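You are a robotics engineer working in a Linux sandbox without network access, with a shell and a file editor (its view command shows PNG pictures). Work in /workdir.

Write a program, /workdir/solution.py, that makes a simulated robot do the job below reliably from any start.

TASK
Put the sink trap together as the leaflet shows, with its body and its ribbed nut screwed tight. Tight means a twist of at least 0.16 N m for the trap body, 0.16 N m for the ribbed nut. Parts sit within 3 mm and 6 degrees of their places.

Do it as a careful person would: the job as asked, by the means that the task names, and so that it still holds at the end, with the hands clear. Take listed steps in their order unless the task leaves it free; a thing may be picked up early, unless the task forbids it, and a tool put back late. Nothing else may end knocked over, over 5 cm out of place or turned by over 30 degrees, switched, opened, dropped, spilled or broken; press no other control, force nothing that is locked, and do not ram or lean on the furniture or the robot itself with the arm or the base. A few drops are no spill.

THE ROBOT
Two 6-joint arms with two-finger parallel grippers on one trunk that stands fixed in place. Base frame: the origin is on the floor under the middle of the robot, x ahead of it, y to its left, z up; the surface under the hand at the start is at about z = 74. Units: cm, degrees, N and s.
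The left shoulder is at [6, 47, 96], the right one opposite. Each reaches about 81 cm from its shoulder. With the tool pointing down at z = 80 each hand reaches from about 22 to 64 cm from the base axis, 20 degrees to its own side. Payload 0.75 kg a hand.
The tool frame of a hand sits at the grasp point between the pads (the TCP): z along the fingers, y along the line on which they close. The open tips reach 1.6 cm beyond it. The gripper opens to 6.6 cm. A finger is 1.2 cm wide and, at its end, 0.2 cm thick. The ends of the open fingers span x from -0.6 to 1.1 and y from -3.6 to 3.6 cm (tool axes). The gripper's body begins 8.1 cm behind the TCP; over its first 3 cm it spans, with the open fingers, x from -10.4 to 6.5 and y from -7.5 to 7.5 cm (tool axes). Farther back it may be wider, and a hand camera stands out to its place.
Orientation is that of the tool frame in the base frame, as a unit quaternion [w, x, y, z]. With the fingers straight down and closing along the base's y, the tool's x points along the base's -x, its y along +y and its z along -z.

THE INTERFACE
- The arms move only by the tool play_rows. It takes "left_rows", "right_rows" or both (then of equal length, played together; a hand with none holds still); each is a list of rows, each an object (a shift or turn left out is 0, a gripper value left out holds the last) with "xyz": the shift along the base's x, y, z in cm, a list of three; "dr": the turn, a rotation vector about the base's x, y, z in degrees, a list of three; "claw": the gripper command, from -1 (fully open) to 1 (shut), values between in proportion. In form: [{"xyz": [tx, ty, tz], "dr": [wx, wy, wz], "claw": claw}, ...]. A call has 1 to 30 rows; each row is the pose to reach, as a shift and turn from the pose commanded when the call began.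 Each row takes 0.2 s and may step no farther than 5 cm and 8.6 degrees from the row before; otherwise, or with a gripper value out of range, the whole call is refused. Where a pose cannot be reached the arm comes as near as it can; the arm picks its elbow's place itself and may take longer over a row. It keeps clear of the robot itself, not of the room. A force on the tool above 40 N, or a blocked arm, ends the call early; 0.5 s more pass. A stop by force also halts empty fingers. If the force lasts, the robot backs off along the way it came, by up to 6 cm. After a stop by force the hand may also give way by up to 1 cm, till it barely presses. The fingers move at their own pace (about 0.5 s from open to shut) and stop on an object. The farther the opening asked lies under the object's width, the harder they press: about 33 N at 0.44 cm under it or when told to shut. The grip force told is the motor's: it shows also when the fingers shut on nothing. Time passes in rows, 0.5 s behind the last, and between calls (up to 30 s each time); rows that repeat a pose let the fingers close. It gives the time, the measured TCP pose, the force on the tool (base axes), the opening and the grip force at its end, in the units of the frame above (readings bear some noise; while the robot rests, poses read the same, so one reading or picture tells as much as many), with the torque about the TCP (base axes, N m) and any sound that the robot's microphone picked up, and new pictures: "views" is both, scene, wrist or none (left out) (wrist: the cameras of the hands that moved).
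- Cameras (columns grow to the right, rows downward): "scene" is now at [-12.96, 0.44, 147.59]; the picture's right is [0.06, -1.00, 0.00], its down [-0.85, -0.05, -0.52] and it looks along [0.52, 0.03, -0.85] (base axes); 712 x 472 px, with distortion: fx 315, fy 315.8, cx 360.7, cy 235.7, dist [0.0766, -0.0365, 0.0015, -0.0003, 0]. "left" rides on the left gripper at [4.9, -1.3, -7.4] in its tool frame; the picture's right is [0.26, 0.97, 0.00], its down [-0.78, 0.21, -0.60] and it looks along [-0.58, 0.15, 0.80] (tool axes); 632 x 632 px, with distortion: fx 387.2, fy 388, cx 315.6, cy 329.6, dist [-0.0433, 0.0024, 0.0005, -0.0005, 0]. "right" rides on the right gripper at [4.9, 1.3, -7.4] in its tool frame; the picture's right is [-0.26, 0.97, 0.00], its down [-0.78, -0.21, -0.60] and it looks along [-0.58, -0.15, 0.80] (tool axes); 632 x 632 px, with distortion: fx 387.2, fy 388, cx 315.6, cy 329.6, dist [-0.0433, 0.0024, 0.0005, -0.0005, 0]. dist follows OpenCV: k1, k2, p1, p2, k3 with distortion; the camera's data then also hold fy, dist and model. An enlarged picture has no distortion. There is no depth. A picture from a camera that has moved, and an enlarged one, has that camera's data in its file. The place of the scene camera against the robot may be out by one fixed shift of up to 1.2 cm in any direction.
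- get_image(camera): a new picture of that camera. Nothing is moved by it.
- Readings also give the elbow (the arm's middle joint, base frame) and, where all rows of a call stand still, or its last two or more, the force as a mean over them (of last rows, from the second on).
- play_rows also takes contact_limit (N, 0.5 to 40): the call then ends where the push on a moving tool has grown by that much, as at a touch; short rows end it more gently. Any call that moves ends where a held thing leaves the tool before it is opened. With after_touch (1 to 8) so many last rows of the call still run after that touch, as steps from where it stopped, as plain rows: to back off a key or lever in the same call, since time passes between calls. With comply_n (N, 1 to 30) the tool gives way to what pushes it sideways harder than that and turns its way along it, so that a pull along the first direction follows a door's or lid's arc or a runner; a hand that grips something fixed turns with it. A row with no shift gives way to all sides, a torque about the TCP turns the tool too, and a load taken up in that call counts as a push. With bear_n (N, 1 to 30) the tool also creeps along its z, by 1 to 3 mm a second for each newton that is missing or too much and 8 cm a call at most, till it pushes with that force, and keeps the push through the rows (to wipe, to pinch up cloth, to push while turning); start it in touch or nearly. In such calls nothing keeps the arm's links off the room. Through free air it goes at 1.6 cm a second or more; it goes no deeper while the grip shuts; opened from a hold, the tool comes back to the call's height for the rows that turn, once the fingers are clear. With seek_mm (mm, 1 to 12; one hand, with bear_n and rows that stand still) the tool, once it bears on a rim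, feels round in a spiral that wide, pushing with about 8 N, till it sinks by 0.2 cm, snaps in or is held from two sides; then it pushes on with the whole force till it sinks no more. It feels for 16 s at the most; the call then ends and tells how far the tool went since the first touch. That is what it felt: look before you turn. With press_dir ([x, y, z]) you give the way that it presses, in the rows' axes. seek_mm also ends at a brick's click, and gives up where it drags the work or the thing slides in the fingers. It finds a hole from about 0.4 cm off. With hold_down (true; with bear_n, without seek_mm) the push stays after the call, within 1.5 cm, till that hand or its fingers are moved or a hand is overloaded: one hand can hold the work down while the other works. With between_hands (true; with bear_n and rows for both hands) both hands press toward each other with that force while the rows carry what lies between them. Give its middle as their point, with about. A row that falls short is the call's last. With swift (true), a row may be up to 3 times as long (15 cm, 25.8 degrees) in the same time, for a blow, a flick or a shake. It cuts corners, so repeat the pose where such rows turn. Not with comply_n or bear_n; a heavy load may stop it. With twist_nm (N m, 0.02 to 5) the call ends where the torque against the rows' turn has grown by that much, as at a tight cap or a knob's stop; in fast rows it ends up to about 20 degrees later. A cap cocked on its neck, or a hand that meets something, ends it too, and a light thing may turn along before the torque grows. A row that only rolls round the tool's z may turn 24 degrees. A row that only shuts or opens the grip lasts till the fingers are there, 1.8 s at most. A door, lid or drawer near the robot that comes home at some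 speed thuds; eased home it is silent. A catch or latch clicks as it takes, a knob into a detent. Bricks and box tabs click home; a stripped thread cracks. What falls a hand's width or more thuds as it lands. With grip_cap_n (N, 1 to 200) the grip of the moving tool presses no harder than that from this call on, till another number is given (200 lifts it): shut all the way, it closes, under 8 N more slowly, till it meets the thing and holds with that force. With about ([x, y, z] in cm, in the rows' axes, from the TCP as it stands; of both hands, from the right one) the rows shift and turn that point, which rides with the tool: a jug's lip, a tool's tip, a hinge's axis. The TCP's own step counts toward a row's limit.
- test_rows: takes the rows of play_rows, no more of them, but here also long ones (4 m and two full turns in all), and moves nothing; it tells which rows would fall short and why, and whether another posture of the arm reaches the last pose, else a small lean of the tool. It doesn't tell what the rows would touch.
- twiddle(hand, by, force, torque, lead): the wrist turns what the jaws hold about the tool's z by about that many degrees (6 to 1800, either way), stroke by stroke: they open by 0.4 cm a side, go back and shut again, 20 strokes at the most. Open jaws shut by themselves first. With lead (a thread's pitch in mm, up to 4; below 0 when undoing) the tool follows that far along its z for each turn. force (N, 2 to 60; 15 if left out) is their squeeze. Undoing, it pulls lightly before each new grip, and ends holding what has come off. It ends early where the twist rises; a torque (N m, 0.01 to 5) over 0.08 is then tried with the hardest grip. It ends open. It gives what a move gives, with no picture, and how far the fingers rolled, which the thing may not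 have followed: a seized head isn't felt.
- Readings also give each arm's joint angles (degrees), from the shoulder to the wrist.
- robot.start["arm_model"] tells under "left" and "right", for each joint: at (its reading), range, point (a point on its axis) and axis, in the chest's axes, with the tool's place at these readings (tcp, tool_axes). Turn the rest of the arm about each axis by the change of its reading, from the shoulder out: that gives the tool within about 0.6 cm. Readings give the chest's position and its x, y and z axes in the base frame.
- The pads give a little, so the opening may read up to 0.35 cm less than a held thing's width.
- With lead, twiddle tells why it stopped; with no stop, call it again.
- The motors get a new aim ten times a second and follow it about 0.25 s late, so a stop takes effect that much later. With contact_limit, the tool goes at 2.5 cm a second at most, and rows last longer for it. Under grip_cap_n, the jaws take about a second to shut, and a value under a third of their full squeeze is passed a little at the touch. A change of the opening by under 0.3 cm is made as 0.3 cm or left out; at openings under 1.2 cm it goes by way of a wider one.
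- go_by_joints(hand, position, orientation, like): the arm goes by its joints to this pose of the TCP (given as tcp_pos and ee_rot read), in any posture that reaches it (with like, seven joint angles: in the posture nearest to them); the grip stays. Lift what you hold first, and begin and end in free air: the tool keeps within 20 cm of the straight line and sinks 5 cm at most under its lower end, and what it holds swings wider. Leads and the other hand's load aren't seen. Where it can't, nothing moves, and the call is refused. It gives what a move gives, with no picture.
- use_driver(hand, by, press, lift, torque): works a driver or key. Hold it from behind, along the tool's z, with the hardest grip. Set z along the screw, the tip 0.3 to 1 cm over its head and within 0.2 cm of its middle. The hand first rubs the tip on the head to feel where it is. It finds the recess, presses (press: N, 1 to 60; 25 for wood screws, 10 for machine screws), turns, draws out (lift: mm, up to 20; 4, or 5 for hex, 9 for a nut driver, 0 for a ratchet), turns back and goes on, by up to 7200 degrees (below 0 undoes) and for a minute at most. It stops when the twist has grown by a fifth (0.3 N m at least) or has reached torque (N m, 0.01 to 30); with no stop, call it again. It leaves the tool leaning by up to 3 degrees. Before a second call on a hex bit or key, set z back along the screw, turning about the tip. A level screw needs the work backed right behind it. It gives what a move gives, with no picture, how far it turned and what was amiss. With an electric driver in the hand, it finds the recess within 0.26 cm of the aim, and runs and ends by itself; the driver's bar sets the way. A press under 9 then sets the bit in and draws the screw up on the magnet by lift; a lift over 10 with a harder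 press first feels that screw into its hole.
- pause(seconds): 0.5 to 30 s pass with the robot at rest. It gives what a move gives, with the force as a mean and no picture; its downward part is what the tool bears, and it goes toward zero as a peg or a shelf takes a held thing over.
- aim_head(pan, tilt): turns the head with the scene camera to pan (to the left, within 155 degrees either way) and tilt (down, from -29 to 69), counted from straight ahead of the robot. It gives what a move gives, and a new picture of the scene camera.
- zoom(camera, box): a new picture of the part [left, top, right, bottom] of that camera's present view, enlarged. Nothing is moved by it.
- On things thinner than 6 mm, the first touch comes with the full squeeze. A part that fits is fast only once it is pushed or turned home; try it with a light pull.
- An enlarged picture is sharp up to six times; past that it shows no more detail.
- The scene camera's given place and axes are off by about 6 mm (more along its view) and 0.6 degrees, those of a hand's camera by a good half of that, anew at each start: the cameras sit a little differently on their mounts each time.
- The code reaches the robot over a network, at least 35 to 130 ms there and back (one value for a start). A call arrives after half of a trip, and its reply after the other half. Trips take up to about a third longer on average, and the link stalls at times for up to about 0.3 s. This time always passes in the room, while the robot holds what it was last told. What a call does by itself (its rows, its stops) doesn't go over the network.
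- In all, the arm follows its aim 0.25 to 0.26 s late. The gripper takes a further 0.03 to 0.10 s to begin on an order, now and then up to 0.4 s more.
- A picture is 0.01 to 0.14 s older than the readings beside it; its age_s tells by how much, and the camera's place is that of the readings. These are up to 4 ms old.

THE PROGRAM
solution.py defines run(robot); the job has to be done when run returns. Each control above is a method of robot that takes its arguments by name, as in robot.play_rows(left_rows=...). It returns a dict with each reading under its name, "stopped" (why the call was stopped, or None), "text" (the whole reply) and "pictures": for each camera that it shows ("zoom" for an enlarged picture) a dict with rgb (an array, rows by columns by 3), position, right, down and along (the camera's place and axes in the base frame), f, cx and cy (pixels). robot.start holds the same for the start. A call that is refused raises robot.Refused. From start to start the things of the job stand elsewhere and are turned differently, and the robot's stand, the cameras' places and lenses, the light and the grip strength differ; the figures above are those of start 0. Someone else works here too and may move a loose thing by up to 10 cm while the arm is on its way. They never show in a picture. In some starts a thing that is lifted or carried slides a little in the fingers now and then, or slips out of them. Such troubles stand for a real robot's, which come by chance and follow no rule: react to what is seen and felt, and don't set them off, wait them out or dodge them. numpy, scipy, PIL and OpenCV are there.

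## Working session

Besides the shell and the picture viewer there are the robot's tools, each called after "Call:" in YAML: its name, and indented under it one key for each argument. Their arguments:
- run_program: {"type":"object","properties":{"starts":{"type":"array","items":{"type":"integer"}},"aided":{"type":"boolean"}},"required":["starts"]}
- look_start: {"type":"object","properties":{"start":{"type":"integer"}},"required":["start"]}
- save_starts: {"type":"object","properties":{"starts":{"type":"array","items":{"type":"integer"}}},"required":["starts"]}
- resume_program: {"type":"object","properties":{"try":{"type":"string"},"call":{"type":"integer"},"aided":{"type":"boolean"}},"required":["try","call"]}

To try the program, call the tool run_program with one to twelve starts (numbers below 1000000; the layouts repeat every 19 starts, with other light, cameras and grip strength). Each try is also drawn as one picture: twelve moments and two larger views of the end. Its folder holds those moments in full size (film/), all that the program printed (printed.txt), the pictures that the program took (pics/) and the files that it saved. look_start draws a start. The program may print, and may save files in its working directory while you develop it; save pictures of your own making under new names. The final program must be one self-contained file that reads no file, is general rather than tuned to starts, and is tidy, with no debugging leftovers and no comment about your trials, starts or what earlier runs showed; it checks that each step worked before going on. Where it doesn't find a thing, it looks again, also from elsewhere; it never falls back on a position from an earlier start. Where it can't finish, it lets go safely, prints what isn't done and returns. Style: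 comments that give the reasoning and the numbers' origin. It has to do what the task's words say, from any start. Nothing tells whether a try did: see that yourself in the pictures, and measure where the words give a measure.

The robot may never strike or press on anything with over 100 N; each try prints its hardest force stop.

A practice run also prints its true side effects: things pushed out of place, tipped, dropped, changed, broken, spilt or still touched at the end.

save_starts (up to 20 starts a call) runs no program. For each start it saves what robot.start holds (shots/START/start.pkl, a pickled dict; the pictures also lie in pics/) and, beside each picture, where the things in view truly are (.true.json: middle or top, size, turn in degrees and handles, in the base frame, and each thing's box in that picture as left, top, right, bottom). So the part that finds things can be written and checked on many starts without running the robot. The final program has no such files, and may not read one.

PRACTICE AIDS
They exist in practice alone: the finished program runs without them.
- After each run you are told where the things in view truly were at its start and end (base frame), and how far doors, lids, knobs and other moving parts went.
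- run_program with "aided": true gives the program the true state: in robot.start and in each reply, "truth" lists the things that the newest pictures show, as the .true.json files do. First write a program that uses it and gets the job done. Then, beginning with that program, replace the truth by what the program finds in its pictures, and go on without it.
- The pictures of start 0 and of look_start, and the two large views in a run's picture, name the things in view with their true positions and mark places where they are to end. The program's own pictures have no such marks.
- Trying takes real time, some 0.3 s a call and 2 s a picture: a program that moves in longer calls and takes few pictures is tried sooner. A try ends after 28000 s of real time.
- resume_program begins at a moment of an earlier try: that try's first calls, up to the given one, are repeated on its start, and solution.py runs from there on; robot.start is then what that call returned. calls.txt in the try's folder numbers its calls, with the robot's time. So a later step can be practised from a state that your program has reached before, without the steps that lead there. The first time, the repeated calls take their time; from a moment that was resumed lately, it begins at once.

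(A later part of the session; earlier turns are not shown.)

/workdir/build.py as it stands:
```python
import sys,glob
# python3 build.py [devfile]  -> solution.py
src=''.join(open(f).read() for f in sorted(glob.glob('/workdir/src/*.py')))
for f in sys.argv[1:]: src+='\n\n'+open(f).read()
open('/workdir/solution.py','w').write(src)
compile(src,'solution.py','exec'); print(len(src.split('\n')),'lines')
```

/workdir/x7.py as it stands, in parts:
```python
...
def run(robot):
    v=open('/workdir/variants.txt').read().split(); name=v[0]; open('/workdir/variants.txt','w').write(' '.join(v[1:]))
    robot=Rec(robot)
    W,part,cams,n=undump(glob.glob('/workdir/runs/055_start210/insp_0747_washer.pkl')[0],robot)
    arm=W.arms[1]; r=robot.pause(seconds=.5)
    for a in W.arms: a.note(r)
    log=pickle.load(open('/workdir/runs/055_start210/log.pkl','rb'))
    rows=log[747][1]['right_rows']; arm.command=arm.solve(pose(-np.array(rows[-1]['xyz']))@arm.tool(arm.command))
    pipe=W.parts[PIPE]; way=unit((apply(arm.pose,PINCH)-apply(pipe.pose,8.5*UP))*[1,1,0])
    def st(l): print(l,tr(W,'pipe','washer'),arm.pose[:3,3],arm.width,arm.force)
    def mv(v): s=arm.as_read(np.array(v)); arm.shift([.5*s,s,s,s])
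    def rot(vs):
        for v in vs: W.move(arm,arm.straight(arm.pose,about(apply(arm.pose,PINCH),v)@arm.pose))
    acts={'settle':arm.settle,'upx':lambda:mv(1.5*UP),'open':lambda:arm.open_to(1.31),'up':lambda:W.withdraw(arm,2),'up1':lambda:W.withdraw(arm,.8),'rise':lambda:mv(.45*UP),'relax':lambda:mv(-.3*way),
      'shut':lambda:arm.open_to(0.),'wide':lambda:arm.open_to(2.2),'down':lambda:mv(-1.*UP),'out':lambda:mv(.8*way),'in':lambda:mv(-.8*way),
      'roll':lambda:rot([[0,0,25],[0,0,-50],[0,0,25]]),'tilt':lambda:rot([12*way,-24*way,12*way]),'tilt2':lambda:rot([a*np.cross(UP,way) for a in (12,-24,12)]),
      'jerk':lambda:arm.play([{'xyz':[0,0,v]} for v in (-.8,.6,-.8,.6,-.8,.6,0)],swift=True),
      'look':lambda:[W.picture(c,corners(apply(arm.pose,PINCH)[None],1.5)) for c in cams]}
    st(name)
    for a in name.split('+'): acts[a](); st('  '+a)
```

Call:
resume_program:
  try: "055_start210"
  call: 745
  aided: true

```text
start 210: the program ran to its end; ended at 1438 s after 4 calls; force stops 0; side effects: bt pipe is still touched; picture: runs/059_start210/film.png
truly, at the start (base frame, cm): dirt basket middle [45.5, 9.1, 78.2], turned 125.0 degrees; trap seal middle [29.5, 16.5, 75.8], turned -90.0 degrees; inlet pipe middle [51.0, 40.2, 79.0], turned 58.0 degrees; pipe washer middle [29.5, -13.5, 75.9], turned -90.0 degrees; waste socket middle [52.3, -27.9, 76.8], turned -42.0 degrees; waste grid middle [30.1, 0.6, 75.7], turned -37.0 degrees; waste stopper middle [30.3, -20.6, 76.4], turned 95.0 degrees; trap body middle [49.1, 17.2, 77.4], turned 6.0 degrees; ribbed nut middle [28.4, -29.5, 75.9], turned 14.0 degrees; trap bowl middle [42.0, 1.5, 77.6], turned -90.0 degrees; prep board middle [38.0, 1.5, 74.8], turned -90.0 degrees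; leaflet middle [68.3, 0.2, 87.3], turned -98.0 degrees
truly, at the end (base frame, cm): trap seal middle [39.1, -2.9, 79.2], turned -124.0 degrees; inlet pipe middle [39.2, -2.8, 90.1], turned 4.0 degrees; pipe washer middle [39.1, -2.9, 87.7], turned -84.0 degrees; waste socket middle [52.3, -27.9, 76.8], turned -42.0 degrees; waste grid middle [30.1, 0.6, 75.7], turned -37.0 degrees; waste stopper middle [30.3, -20.6, 76.4], turned 95.0 degrees; trap body middle [39.0, -4.3, 83.4], turned -97.0 degrees; ribbed nut middle [28.4, -29.5, 75.9], turned 14.0 degrees; trap bowl middle [39.2, -2.9, 77.6], turned -123.0 degrees; prep board middle [38.0, 1.5, 74.8], turned -90.0 degrees; leaflet middle [68.3, 0.2, 87.3], turned -98.0 degrees
relax+open+upx pipe[39.6, -2.9] t3 z85.2 wash[39.8, -3.0] t2 z93.0 [40.99 -3.9  95.21] 0.17 [1.98 2.3  3.1 ]
  relax pipe[39.5, -2.9] t3 z85.2 wash[39.7, -2.9] t2 z93.0 [40.92 -3.86 95.21] 0.17 [4.48 4.02 4.31]
  open pipe[39.5, -2.6] t1 z85.2 wash[39.4, -2.6] t1 z87.4 [41.   -3.91 95.26] 1.25 [-0.53 -1.23  0.07]
  upx pipe[39.2, -2.8] t2 z85.7 wash[39.1, -2.9] t1 z87.4 [40.77 -4.04 95.84] 1.25 [-5.54 -8.32 -4.72]
```

Call:
resume_program:
  try: "055_start210"
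  call: 745
  aided: true

```text
start 210: the program ran to its end; ended at 1439 s after 5 calls; force stops 0; side effects: bt pipe is still touched; picture: runs/060_start210/film.png
truly, at the start (base frame, cm): dirt basket middle [45.5, 9.1, 78.2], turned 125.0 degrees; trap seal middle [29.5, 16.5, 75.8], turned -90.0 degrees; inlet pipe middle [51.0, 40.2, 79.0], turned 58.0 degrees; pipe washer middle [29.5, -13.5, 75.9], turned -90.0 degrees; waste socket middle [52.3, -27.9, 76.8], turned -42.0 degrees; waste grid middle [30.1, 0.6, 75.7], turned -37.0 degrees; waste stopper middle [30.3, -20.6, 76.4], turned 95.0 degrees; trap body middle [49.1, 17.2, 77.4], turned 6.0 degrees; ribbed nut middle [28.4, -29.5, 75.9], turned 14.0 degrees; trap bowl middle [42.0, 1.5, 77.6], turned -90.0 degrees; prep board middle [38.0, 1.5, 74.8], turned -90.0 degrees; leaflet middle [68.3, 0.2, 87.3], turned -98.0 degrees
truly, at the end (base frame, cm): trap seal middle [39.0, -2.9, 79.2], turned -122.0 degrees; inlet pipe middle [39.2, -2.9, 90.2], turned 5.0 degrees; pipe washer middle [39.0, -2.9, 87.7], turned -87.0 degrees; waste socket middle [52.3, -27.9, 76.8], turned -42.0 degrees; waste grid middle [30.1, 0.6, 75.7], turned -37.0 degrees; waste stopper middle [30.3, -20.6, 76.4], turned 95.0 degrees; trap body middle [38.9, -4.3, 83.4], turned -96.0 degrees; ribbed nut middle [28.4, -29.5, 75.9], turned 14.0 degrees; trap bowl middle [39.0, -2.9, 77.6], turned -122.0 degrees; prep board middle [38.0, 1.5, 74.8], turned -90.0 degrees; leaflet middle [68.3, 0.2, 87.3], turned -98.0 degrees
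open+shut+open+upx pipe[39.6, -2.9] t3 z85.2 wash[39.8, -3.0] t2 z93.0 [40.99 -3.9  95.21] 0.17 [1.98 2.3  3.1 ]
  open pipe[39.5, -2.7] t2 z85.2 wash[39.4, -2.6] t0 z87.4 [41.07 -3.98 95.23] 1.25 [-0.43 -0.88  0.09]
  shut pipe[39.8, -2.9] t4 z85.2 wash[39.7, -2.8] t1 z87.4 [41.06 -3.9  95.24] 0.0 [3.13 4.2  2.13]
  open pipe[39.5, -2.7] t2 z85.2 wash[39.4, -2.6] t0 z87.4 [41.11 -3.97 95.23] 1.3 [-0.61 -1.27  0.25]
  upx pipe[39.2, -2.9] t3 z85.8 wash[39.0, -2.9] t0 z87.4 [40.91 -4.14 95.9 ] 1.3 [-6.4  -8.22 -4.75]
```

Call:
resume_program:
  try: "055_start210"
  call: 745
  aided: true

```text
start 210: the program ran to its end; ended at 1438 s after 4 calls; force stops 0; side effects: bt pipe is still touched; picture: runs/061_start210/film.png
truly, at the start (base frame, cm): dirt basket middle [45.5, 9.1, 78.2], turned 125.0 degrees; trap seal middle [29.5, 16.5, 75.8], turned -90.0 degrees; inlet pipe middle [51.0, 40.2, 79.0], turned 58.0 degrees; pipe washer middle [29.5, -13.5, 75.9], turned -90.0 degrees; waste socket middle [52.3, -27.9, 76.8], turned -42.0 degrees; waste grid middle [30.1, 0.6, 75.7], turned -37.0 degrees; waste stopper middle [30.3, -20.6, 76.4], turned 95.0 degrees; trap body middle [49.1, 17.2, 77.4], turned 6.0 degrees; ribbed nut middle [28.4, -29.5, 75.9], turned 14.0 degrees; trap bowl middle [42.0, 1.5, 77.6], turned -90.0 degrees; prep board middle [38.0, 1.5, 74.8], turned -90.0 degrees; leaflet middle [68.3, 0.2, 87.3], turned -98.0 degrees
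truly, at the end (base frame, cm): trap seal middle [39.2, -2.9, 79.2], turned -122.0 degrees; inlet pipe middle [39.5, -3.1, 90.3], turned 5.0 degrees; pipe washer middle [39.3, -3.0, 87.7], turned -87.0 degrees; waste socket middle [52.3, -27.9, 76.8], turned -42.0 degrees; waste grid middle [30.1, 0.6, 75.7], turned -37.0 degrees; waste stopper middle [30.3, -20.6, 76.4], turned 95.0 degrees; trap body middle [39.1, -4.4, 83.4], turned -95.0 degrees; ribbed nut middle [28.4, -29.5, 75.9], turned 14.0 degrees; trap bowl middle [39.3, -2.9, 77.6], turned -121.0 degrees; prep board middle [38.0, 1.5, 74.8], turned -90.0 degrees; leaflet middle [68.3, 0.2, 87.3], turned -98.0 degrees
open+out+upx pipe[39.6, -2.9] t3 z85.2 wash[39.8, -3.0] t2 z93.0 [40.99 -3.9  95.21] 0.17 [1.98 2.3  3.1 ]
  open pipe[39.5, -2.7] t2 z85.2 wash[39.4, -2.6] t0 z87.4 [41.07 -3.98 95.23] 1.25 [-0.43 -0.88  0.09]
  out pipe[39.7, -2.9] t3 z85.2 wash[39.6, -2.8] t1 z87.4 [41.43 -4.26 95.2 ] 1.25 [6.6  9.48 8.19]
  upx pipe[39.5, -3.1] t4 z85.9 wash[39.3, -3.0] t1 z87.4 [41.34 -4.5  95.97] 1.25 [-6.96 -8.55 -4.55]
```

Call:
resume_program:
  try: "055_start210"
  call: 745
  aided: true

```text
start 210: the program ran to its end; ended at 1438 s after 4 calls; force stops 0; side effects: bt pipe is still touched; picture: runs/062_start210/film.png
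truly, at the start (base frame, cm): dirt basket middle [45.5, 9.1, 78.2], turned 125.0 degrees; trap seal middle [29.5, 16.5, 75.8], turned -90.0 degrees; inlet pipe middle [51.0, 40.2, 79.0], turned 58.0 degrees; pipe washer middle [29.5, -13.5, 75.9], turned -90.0 degrees; waste socket middle [52.3, -27.9, 76.8], turned -42.0 degrees; waste grid middle [30.1, 0.6, 75.7], turned -37.0 degrees; waste stopper middle [30.3, -20.6, 76.4], turned 95.0 degrees; trap body middle [49.1, 17.2, 77.4], turned 6.0 degrees; ribbed nut middle [28.4, -29.5, 75.9], turned 14.0 degrees; trap bowl middle [42.0, 1.5, 77.6], turned -90.0 degrees; prep board middle [38.0, 1.5, 74.8], turned -90.0 degrees; leaflet middle [68.3, 0.2, 87.3], turned -98.0 degrees
truly, at the end (base frame, cm): trap seal middle [39.0, -2.9, 79.3], turned -127.0 degrees; inlet pipe middle [38.8, -2.7, 90.3], turned 4.0 degrees; pipe washer middle [38.9, -2.8, 87.8], turned -92.0 degrees; waste socket middle [52.3, -27.9, 76.8], turned -42.0 degrees; waste grid middle [30.1, 0.6, 75.7], turned -37.0 degrees; waste stopper middle [30.3, -20.6, 76.4], turned 95.0 degrees; trap body middle [38.7, -4.3, 83.4], turned -100.0 degrees; ribbed nut middle [28.4, -29.5, 75.9], turned 14.0 degrees; trap bowl middle [39.1, -2.9, 77.7], turned -126.0 degrees; prep board middle [38.0, 1.5, 74.8], turned -90.0 degrees; leaflet middle [68.3, 0.2, 87.3], turned -98.0 degrees
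open+in+upx pipe[39.6, -2.9] t3 z85.2 wash[39.8, -3.0] t2 z93.0 [40.99 -3.9  95.21] 0.17 [1.98 2.3  3.1 ]
  open pipe[39.5, -2.7] t2 z85.2 wash[39.4, -2.6] t0 z87.4 [41.07 -3.98 95.23] 1.25 [-0.43 -0.88  0.09]
  in pipe[39.3, -2.5] t2 z85.2 wash[39.3, -2.5] t1 z87.4 [40.86 -3.77 95.26] 1.22 [10.25  9.49  9.7 ]
  upx pipe[38.8, -2.7] t4 z86.0 wash[38.9, -2.8] t1 z87.4 [40.32 -3.72 96.15] 1.25 [-6.27 -9.52 -4.46]
```

Call:
resume_program:
  try: "055_start210"
  call: 745
  aided: true

```text
start 210: the program ran to its end; ended at 1443 s after 7 calls; force stops 0; side effects: none; picture: runs/063_start210/film.png
truly, at the start (base frame, cm): dirt basket middle [45.5, 9.1, 78.2], turned 125.0 degrees; trap seal middle [29.5, 16.5, 75.8], turned -90.0 degrees; inlet pipe middle [51.0, 40.2, 79.0], turned 58.0 degrees; pipe washer middle [29.5, -13.5, 75.9], turned -90.0 degrees; waste socket middle [52.3, -27.9, 76.8], turned -42.0 degrees; waste grid middle [30.1, 0.6, 75.7], turned -37.0 degrees; waste stopper middle [30.3, -20.6, 76.4], turned 95.0 degrees; trap body middle [49.1, 17.2, 77.4], turned 6.0 degrees; ribbed nut middle [28.4, -29.5, 75.9], turned 14.0 degrees; trap bowl middle [42.0, 1.5, 77.6], turned -90.0 degrees; prep board middle [38.0, 1.5, 74.8], turned -90.0 degrees; leaflet middle [68.3, 0.2, 87.3], turned -98.0 degrees
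truly, at the end (base frame, cm): dirt basket middle [37.0, -5.7, 78.6], turned 71.0 degrees; trap seal middle [37.0, -5.8, 79.2], turned -129.0 degrees; inlet pipe middle [37.0, -5.8, 89.4], turned 10.0 degrees; pipe washer middle [37.0, -5.8, 87.7], turned -98.0 degrees; waste socket middle [52.3, -27.9, 76.8], turned -42.0 degrees; waste grid middle [30.1, 0.6, 75.7], turned -37.0 degrees; waste stopper middle [30.3, -20.6, 76.4], turned 95.0 degrees; trap body middle [36.7, -7.2, 83.4], turned -103.0 degrees; ribbed nut middle [28.4, -29.5, 75.9], turned 14.0 degrees; trap bowl middle [37.0, -5.8, 77.6], turned -128.0 degrees; prep board middle [38.0, 1.5, 74.8], turned -90.0 degrees; leaflet middle [68.3, 0.2, 87.3], turned -98.0 degrees
open+settle+tilt+upx pipe[39.6, -2.9] t3 z85.2 wash[39.8, -3.0] t2 z93.0 [40.99 -3.9  95.21] 0.17 [1.98 2.3  3.1 ]
  open pipe[39.5, -2.7] t2 z85.2 wash[39.4, -2.6] t0 z87.4 [41.07 -3.98 95.23] 1.25 [-0.43 -0.88  0.09]
  settle pipe[39.4, -2.7] t2 z85.2 wash[39.4, -2.7] t0 z87.4 [41.06 -3.98 95.23] 1.25 [ 0.7  1.6 -1.3]
  tilt pipe[37.0, -5.8] t0 z85.2 wash[37.0, -5.8] t0 z87.4 [41.18 -4.01 95.49] 1.25 [7.  8.  2.3]
  upx pipe[37.0, -5.8] t0 z85.2 wash[37.0, -5.8] t0 z87.4 [41.14 -4.13 96.37] 1.25 [-3.21 -4.31 -5.06]
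```

Call:
resume_program:
  try: "055_start210"
  call: 745
  aided: true

```text
start 210: the program ran to its end; ended at 1443 s after 7 calls; force stops 0; side effects: none; picture: runs/064_start210/film.png
truly, at the start (base frame, cm): dirt basket middle [45.5, 9.1, 78.2], turned 125.0 degrees; trap seal middle [29.5, 16.5, 75.8], turned -90.0 degrees; inlet pipe middle [51.0, 40.2, 79.0], turned 58.0 degrees; pipe washer middle [29.5, -13.5, 75.9], turned -90.0 degrees; waste socket middle [52.3, -27.9, 76.8], turned -42.0 degrees; waste grid middle [30.1, 0.6, 75.7], turned -37.0 degrees; waste stopper middle [30.3, -20.6, 76.4], turned 95.0 degrees; trap body middle [49.1, 17.2, 77.4], turned 6.0 degrees; ribbed nut middle [28.4, -29.5, 75.9], turned 14.0 degrees; trap bowl middle [42.0, 1.5, 77.6], turned -90.0 degrees; prep board middle [38.0, 1.5, 74.8], turned -90.0 degrees; leaflet middle [68.3, 0.2, 87.3], turned -98.0 degrees
truly, at the end (base frame, cm): trap seal middle [39.3, -2.8, 79.2], turned -125.0 degrees; inlet pipe middle [39.4, -2.8, 89.4], turned 3.0 degrees; pipe washer middle [39.4, -2.8, 87.7], turned -103.0 degrees; waste socket middle [52.3, -27.9, 76.8], turned -42.0 degrees; waste grid middle [30.1, 0.6, 75.7], turned -37.0 degrees; waste stopper middle [30.3, -20.6, 76.4], turned 95.0 degrees; trap body middle [39.1, -4.2, 83.4], turned -98.0 degrees; ribbed nut middle [28.4, -29.5, 75.9], turned 14.0 degrees; trap bowl middle [39.3, -2.8, 77.6], turned -124.0 degrees; prep board middle [38.0, 1.5, 74.8], turned -90.0 degrees; leaflet middle [68.3, 0.2, 87.3], turned -98.0 degrees
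open+settle+tilt2+upx pipe[39.6, -2.9] t3 z85.2 wash[39.8, -3.0] t2 z93.0 [40.99 -3.9  95.21] 0.17 [1.98 2.3  3.1 ]
  open pipe[39.5, -2.6] t2 z85.2 wash[39.4, -2.6] t1 z87.4 [41.06 -3.89 95.25] 1.25 [2.82 3.48 3.22]
  settle pipe[39.5, -2.6] t2 z85.2 wash[39.4, -2.6] t1 z87.4 [41.06 -3.89 95.25] 1.25 [ 1.1  1.1 -0.5]
  tilt2 pipe[39.4, -2.8] t0 z85.2 wash[39.4, -2.8] t0 z87.4 [41.02 -4.1  95.44] 1.25 [1.4 3.5 0. ]
  upx pipe[39.4, -2.8] t0 z85.2 wash[39.4, -2.8] t0 z87.4 [41.06 -4.08 96.56] 1.25 [-4.76 -5.45 -4.99]
```

Call:
resume_program:
  try: "055_start210"
  call: 745
  aided: true

```text
start 210: the program ran to its end; ended at 1446 s after 7 calls; force stops 0; side effects: bt pipe is still touched; picture: runs/065_start210/film.png
truly, at the start (base frame, cm): dirt basket middle [45.5, 9.1, 78.2], turned 125.0 degrees; trap seal middle [29.5, 16.5, 75.8], turned -90.0 degrees; inlet pipe middle [51.0, 40.2, 79.0], turned 58.0 degrees; pipe washer middle [29.5, -13.5, 75.9], turned -90.0 degrees; waste socket middle [52.3, -27.9, 76.8], turned -42.0 degrees; waste grid middle [30.1, 0.6, 75.7], turned -37.0 degrees; waste stopper middle [30.3, -20.6, 76.4], turned 95.0 degrees; trap body middle [49.1, 17.2, 77.4], turned 6.0 degrees; ribbed nut middle [28.4, -29.5, 75.9], turned 14.0 degrees; trap bowl middle [42.0, 1.5, 77.6], turned -90.0 degrees; prep board middle [38.0, 1.5, 74.8], turned -90.0 degrees; leaflet middle [68.3, 0.2, 87.3], turned -98.0 degrees
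truly, at the end (base frame, cm): trap seal middle [38.8, -1.8, 79.2], turned -135.0 degrees; inlet pipe middle [39.1, -2.3, 91.2], turned 5.0 degrees; pipe washer middle [38.7, -2.0, 87.8], turned -99.0 degrees; waste socket middle [52.3, -27.9, 76.8], turned -42.0 degrees; waste grid middle [30.1, 0.6, 75.7], turned -37.0 degrees; waste stopper middle [30.3, -20.6, 76.4], turned 95.0 degrees; trap body middle [38.3, -3.2, 83.4], turned -108.0 degrees; ribbed nut middle [28.4, -29.5, 75.9], turned 14.0 degrees; trap bowl middle [38.8, -1.8, 77.7], turned -134.0 degrees; prep board middle [38.0, 1.5, 74.8], turned -90.0 degrees; leaflet middle [68.3, 0.2, 87.3], turned -98.0 degrees
open+settle+roll+upx pipe[39.6, -2.9] t3 z85.2 wash[39.8, -3.0] t2 z93.0 [40.99 -3.9  95.21] 0.17 [1.98 2.3  3.1 ]
  open pipe[39.5, -2.7] t2 z85.2 wash[39.4, -2.6] t0 z87.4 [41.07 -3.98 95.23] 1.25 [-0.43 -0.88  0.09]
  settle pipe[39.4, -2.7] t2 z85.2 wash[39.4, -2.7] t0 z87.4 [41.06 -3.98 95.23] 1.25 [ 0.7  1.6 -1.3]
  roll pipe[39.2, -2.5] t6 z85.3 wash[39.0, -2.3] t3 z87.4 [41.06 -4.1  95.33] 1.25 [3.8 6.1 1. ]
  upx pipe[39.1, -2.3] t8 z86.7 wash[38.7, -2.0] t1 z87.4 [41.06 -4.03 96.71] 1.25 [-5.61 -6.76 -5.01]
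```

```bash
cd /workdir && sed -i "s/acts={'settle'/acts={'up12':lambda:W.withdraw(arm,1.2),'tp':lambda:rot([12*np.cross(UP,way)]),'tm':lambda:rot([-12*np.cross(UP,way)]),'settle'/" x7.py; echo "open+settle+up12+tp+tm+tm+tp+upx open+settle+up12+tm+tp+tp+tm+upx open+settle+up+tm+tp+tp+tm+upx" > variants.txt; python3 build.py rec.py x7.py
```

```text
2351 lines
```

Call:
resume_program:
  try: "055_start210"
  call: 745
  aided: true

```text
start 210: the program ran to its end; ended at 1445 s after 9 calls; force stops 0; side effects: bt pipe is still touched; picture: runs/066_start210/film.png
truly, at the start (base frame, cm): dirt basket middle [45.5, 9.1, 78.2], turned 125.0 degrees; trap seal middle [29.5, 16.5, 75.8], turned -90.0 degrees; inlet pipe middle [51.0, 40.2, 79.0], turned 58.0 degrees; pipe washer middle [29.5, -13.5, 75.9], turned -90.0 degrees; waste socket middle [52.3, -27.9, 76.8], turned -42.0 degrees; waste grid middle [30.1, 0.6, 75.7], turned -37.0 degrees; waste stopper middle [30.3, -20.6, 76.4], turned 95.0 degrees; trap body middle [49.1, 17.2, 77.4], turned 6.0 degrees; ribbed nut middle [28.4, -29.5, 75.9], turned 14.0 degrees; trap bowl middle [42.0, 1.5, 77.6], turned -90.0 degrees; prep board middle [38.0, 1.5, 74.8], turned -90.0 degrees; leaflet middle [68.3, 0.2, 87.3], turned -98.0 degrees
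truly, at the end (base frame, cm): trap seal middle [39.5, -3.8, 79.2], turned -113.0 degrees; inlet pipe middle [39.5, -3.3, 91.4], turned 5.0 degrees; pipe washer middle [39.6, -3.8, 87.7], turned -91.0 degrees; waste socket middle [52.3, -27.9, 76.8], turned -42.0 degrees; waste grid middle [30.1, 0.6, 75.7], turned -37.0 degrees; waste stopper middle [30.3, -20.6, 76.4], turned 95.0 degrees; trap body middle [39.6, -5.2, 83.4], turned -86.0 degrees; ribbed nut middle [28.4, -29.5, 75.9], turned 14.0 degrees; trap bowl middle [39.5, -3.8, 77.6], turned -112.0 degrees; prep board middle [38.0, 1.5, 74.8], turned -90.0 degrees; leaflet middle [68.3, 0.2, 87.3], turned -98.0 degrees
open+settle+up12+tp+tm+tm+tp+upx pipe[39.6, -2.9] t3 z85.2 wash[39.8, -3.0] t2 z93.0 [40.99 -3.9  95.21] 0.17 [1.98 2.3  3.1 ]
  open pipe[39.5, -2.6] t2 z85.2 wash[39.4, -2.6] t1 z87.4 [41.06 -3.89 95.25] 1.25 [2.82 3.48 3.22]
  settle pipe[39.5, -2.6] t2 z85.2 wash[39.4, -2.6] t1 z87.4 [41.06 -3.89 95.25] 1.25 [ 1.1  1.1 -0.5]
  up12 pipe[39.4, -2.7] t2 z86.2 wash[39.3, -2.8] t0 z87.4 [40.94 -4.03 96.27] 1.25 [0.9 2.2 0.2]
  tp pipe[39.2, -3.2] t6 z86.1 wash[39.2, -3.5] t1 z87.4 [41.11 -4.26 96.17] 1.25 [-7.9 -8.1 -5.1]
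  tm pipe[39.5, -3.1] t4 z85.9 wash[39.5, -3.2] t3 z87.4 [40.93 -4.15 96.09] 1.25 [ 7.  10.5  3.5]
  tm pipe[39.6, -3.0] t1 z85.9 wash[39.6, -3.0] t4 z87.4 [40.78 -4.08 96.12] 1.25 [5.8 8.7 4. ]
  tp pipe[39.4, -3.3] t6 z85.8 wash[39.5, -3.6] t0 z87.4 [40.88 -4.23 96.09] 1.25 [-0.9 -1.8 -1.5]
  upx pipe[39.5, -3.3] t7 z86.9 wash[39.6, -3.8] t0 z87.4 [40.92 -4.2  97.27] 1.25 [-5.25 -5.77 -5.52]
```

Call:
resume_program:
  try: "055_start210"
  call: 745
  aided: true

```text
start 210: the program ran to its end; ended at 1446 s after 9 calls; force stops 0; side effects: none; picture: runs/067_start210/film.png
truly, at the start (base frame, cm): dirt basket middle [45.5, 9.1, 78.2], turned 125.0 degrees; trap seal middle [29.5, 16.5, 75.8], turned -90.0 degrees; inlet pipe middle [51.0, 40.2, 79.0], turned 58.0 degrees; pipe washer middle [29.5, -13.5, 75.9], turned -90.0 degrees; waste socket middle [52.3, -27.9, 76.8], turned -42.0 degrees; waste grid middle [30.1, 0.6, 75.7], turned -37.0 degrees; waste stopper middle [30.3, -20.6, 76.4], turned 95.0 degrees; trap body middle [49.1, 17.2, 77.4], turned 6.0 degrees; ribbed nut middle [28.4, -29.5, 75.9], turned 14.0 degrees; trap bowl middle [42.0, 1.5, 77.6], turned -90.0 degrees; prep board middle [38.0, 1.5, 74.8], turned -90.0 degrees; leaflet middle [68.3, 0.2, 87.3], turned -98.0 degrees
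truly, at the end (base frame, cm): trap seal middle [39.3, -2.8, 79.2], turned -123.0 degrees; inlet pipe middle [39.4, -2.8, 89.4], turned 1.0 degrees; pipe washer middle [39.3, -2.8, 87.7], turned -88.0 degrees; waste socket middle [52.3, -27.9, 76.8], turned -42.0 degrees; waste grid middle [30.1, 0.6, 75.7], turned -37.0 degrees; waste stopper middle [30.3, -20.6, 76.4], turned 95.0 degrees; trap body middle [39.2, -4.2, 83.4], turned -96.0 degrees; ribbed nut middle [28.4, -29.5, 75.9], turned 14.0 degrees; trap bowl middle [39.4, -2.8, 77.6], turned -122.0 degrees; prep board middle [38.0, 1.5, 74.8], turned -90.0 degrees; leaflet middle [68.3, 0.2, 87.3], turned -98.0 degrees
open+settle+up12+tm+tp+tp+tm+upx pipe[39.6, -2.9] t3 z85.2 wash[39.8, -3.0] t2 z93.0 [40.99 -3.9  95.21] 0.17 [1.98 2.3  3.1 ]
  open pipe[39.5, -2.7] t2 z85.2 wash[39.4, -2.6] t0 z87.4 [41.07 -3.98 95.23] 1.25 [-0.43 -0.88  0.09]
  settle pipe[39.4, -2.7] t2 z85.2 wash[39.4, -2.7] t0 z87.4 [41.06 -3.98 95.23] 1.25 [ 0.7  1.6 -1.3]
  up12 pipe[39.3, -2.8] t2 z86.2 wash[39.2, -2.8] t1 z87.4 [40.96 -4.11 96.25] 1.25 [2.1 4.2 0.1]
  tm pipe[39.5, -2.8] t1 z86.1 wash[39.5, -2.8] t1 z87.4 [40.71 -4.01 96.27] 1.25 [-5.5 -9.5 -5.5]
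  tp pipe[39.3, -2.8] t3 z86.2 wash[39.1, -2.7] t1 z87.4 [40.96 -4.25 96.27] 1.25 [2.5 2.5 0.3]
  tp pipe[39.4, -2.8] t0 z85.2 wash[39.3, -2.8] t0 z87.4 [41.18 -4.4  96.29] 1.25 [8.2 8.8 2.5]
  tm pipe[39.4, -2.8] t0 z85.2 wash[39.3, -2.8] t0 z87.4 [41.09 -4.24 96.38] 1.25 [3.4 2.8 1.1]
  upx pipe[39.4, -2.8] t0 z85.2 wash[39.3, -2.8] t0 z87.4 [41.   -4.32 97.39] 1.25 [-4.88 -5.92 -5.61]
```

```bash
cd /workdir && ls && wc -l src/*.py && cat build.py
```

```text
an.py
build.py
chk.py
dev.py
ed.py
finger.pkl
last.sh
lg.sh
lib0.py
mont.py
off.py
p1.py
p10.py
p11.py
p12.py
p13.py
p2.py
p3.py
p4.py
p5.py
p6.py
p7.py
p8.py
p9.py
pc.py
pics
pm.py
poses.pkl
prof.py
pt.py
rec.py
rp.py
runs
shots
sol046.py
sol052.py
solution.py
src
src_bak_048
src_bak_049
src_bak_050
src_bak_052
src_bak_055
src_old
start0
t1.py
t10.py
t11.py
t12.py
t13.py
t14.py
t15.py
t16.py
t17.py
t18.py
t2.py
t20.py
t21.py
t22.py
t23.py
t24.py
t25.py
t26.py
t27.py
t28.py
t29.py
t3.py
t30.py
t31.py
t32.py
t33.py
t34.py
t35.py
t36.py
t37.py
t38.py
t4.py
t5.py
t6.py
t7.py
t8.py
t9.py
v
variants.txt
x1.py
x2.py
x3.py
x4.py
x5.py
x6.py
x7.py
    95 src/a_geom.py
   187 src/b_shapes.py
   295 src/c_vision.py
   102 src/d_belief.py
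   255 src/e_arm.py
   283 src/f_world.py
   230 src/g_plan.py
   287 src/h_hands.py
   472 src/i_job.py
  2206 total
import sys,glob
# python3 build.py [devfile]  -> solution.py
src=''.join(open(f).read() for f in sorted(glob.glob('/workdir/src/*.py')))
for f in sys.argv[1:]: src+='\n\n'+open(f).read()
open('/workdir/solution.py','w').write(src)
compile(src,'solution.py','exec'); print(len(src.split('\n')),'lines')
```

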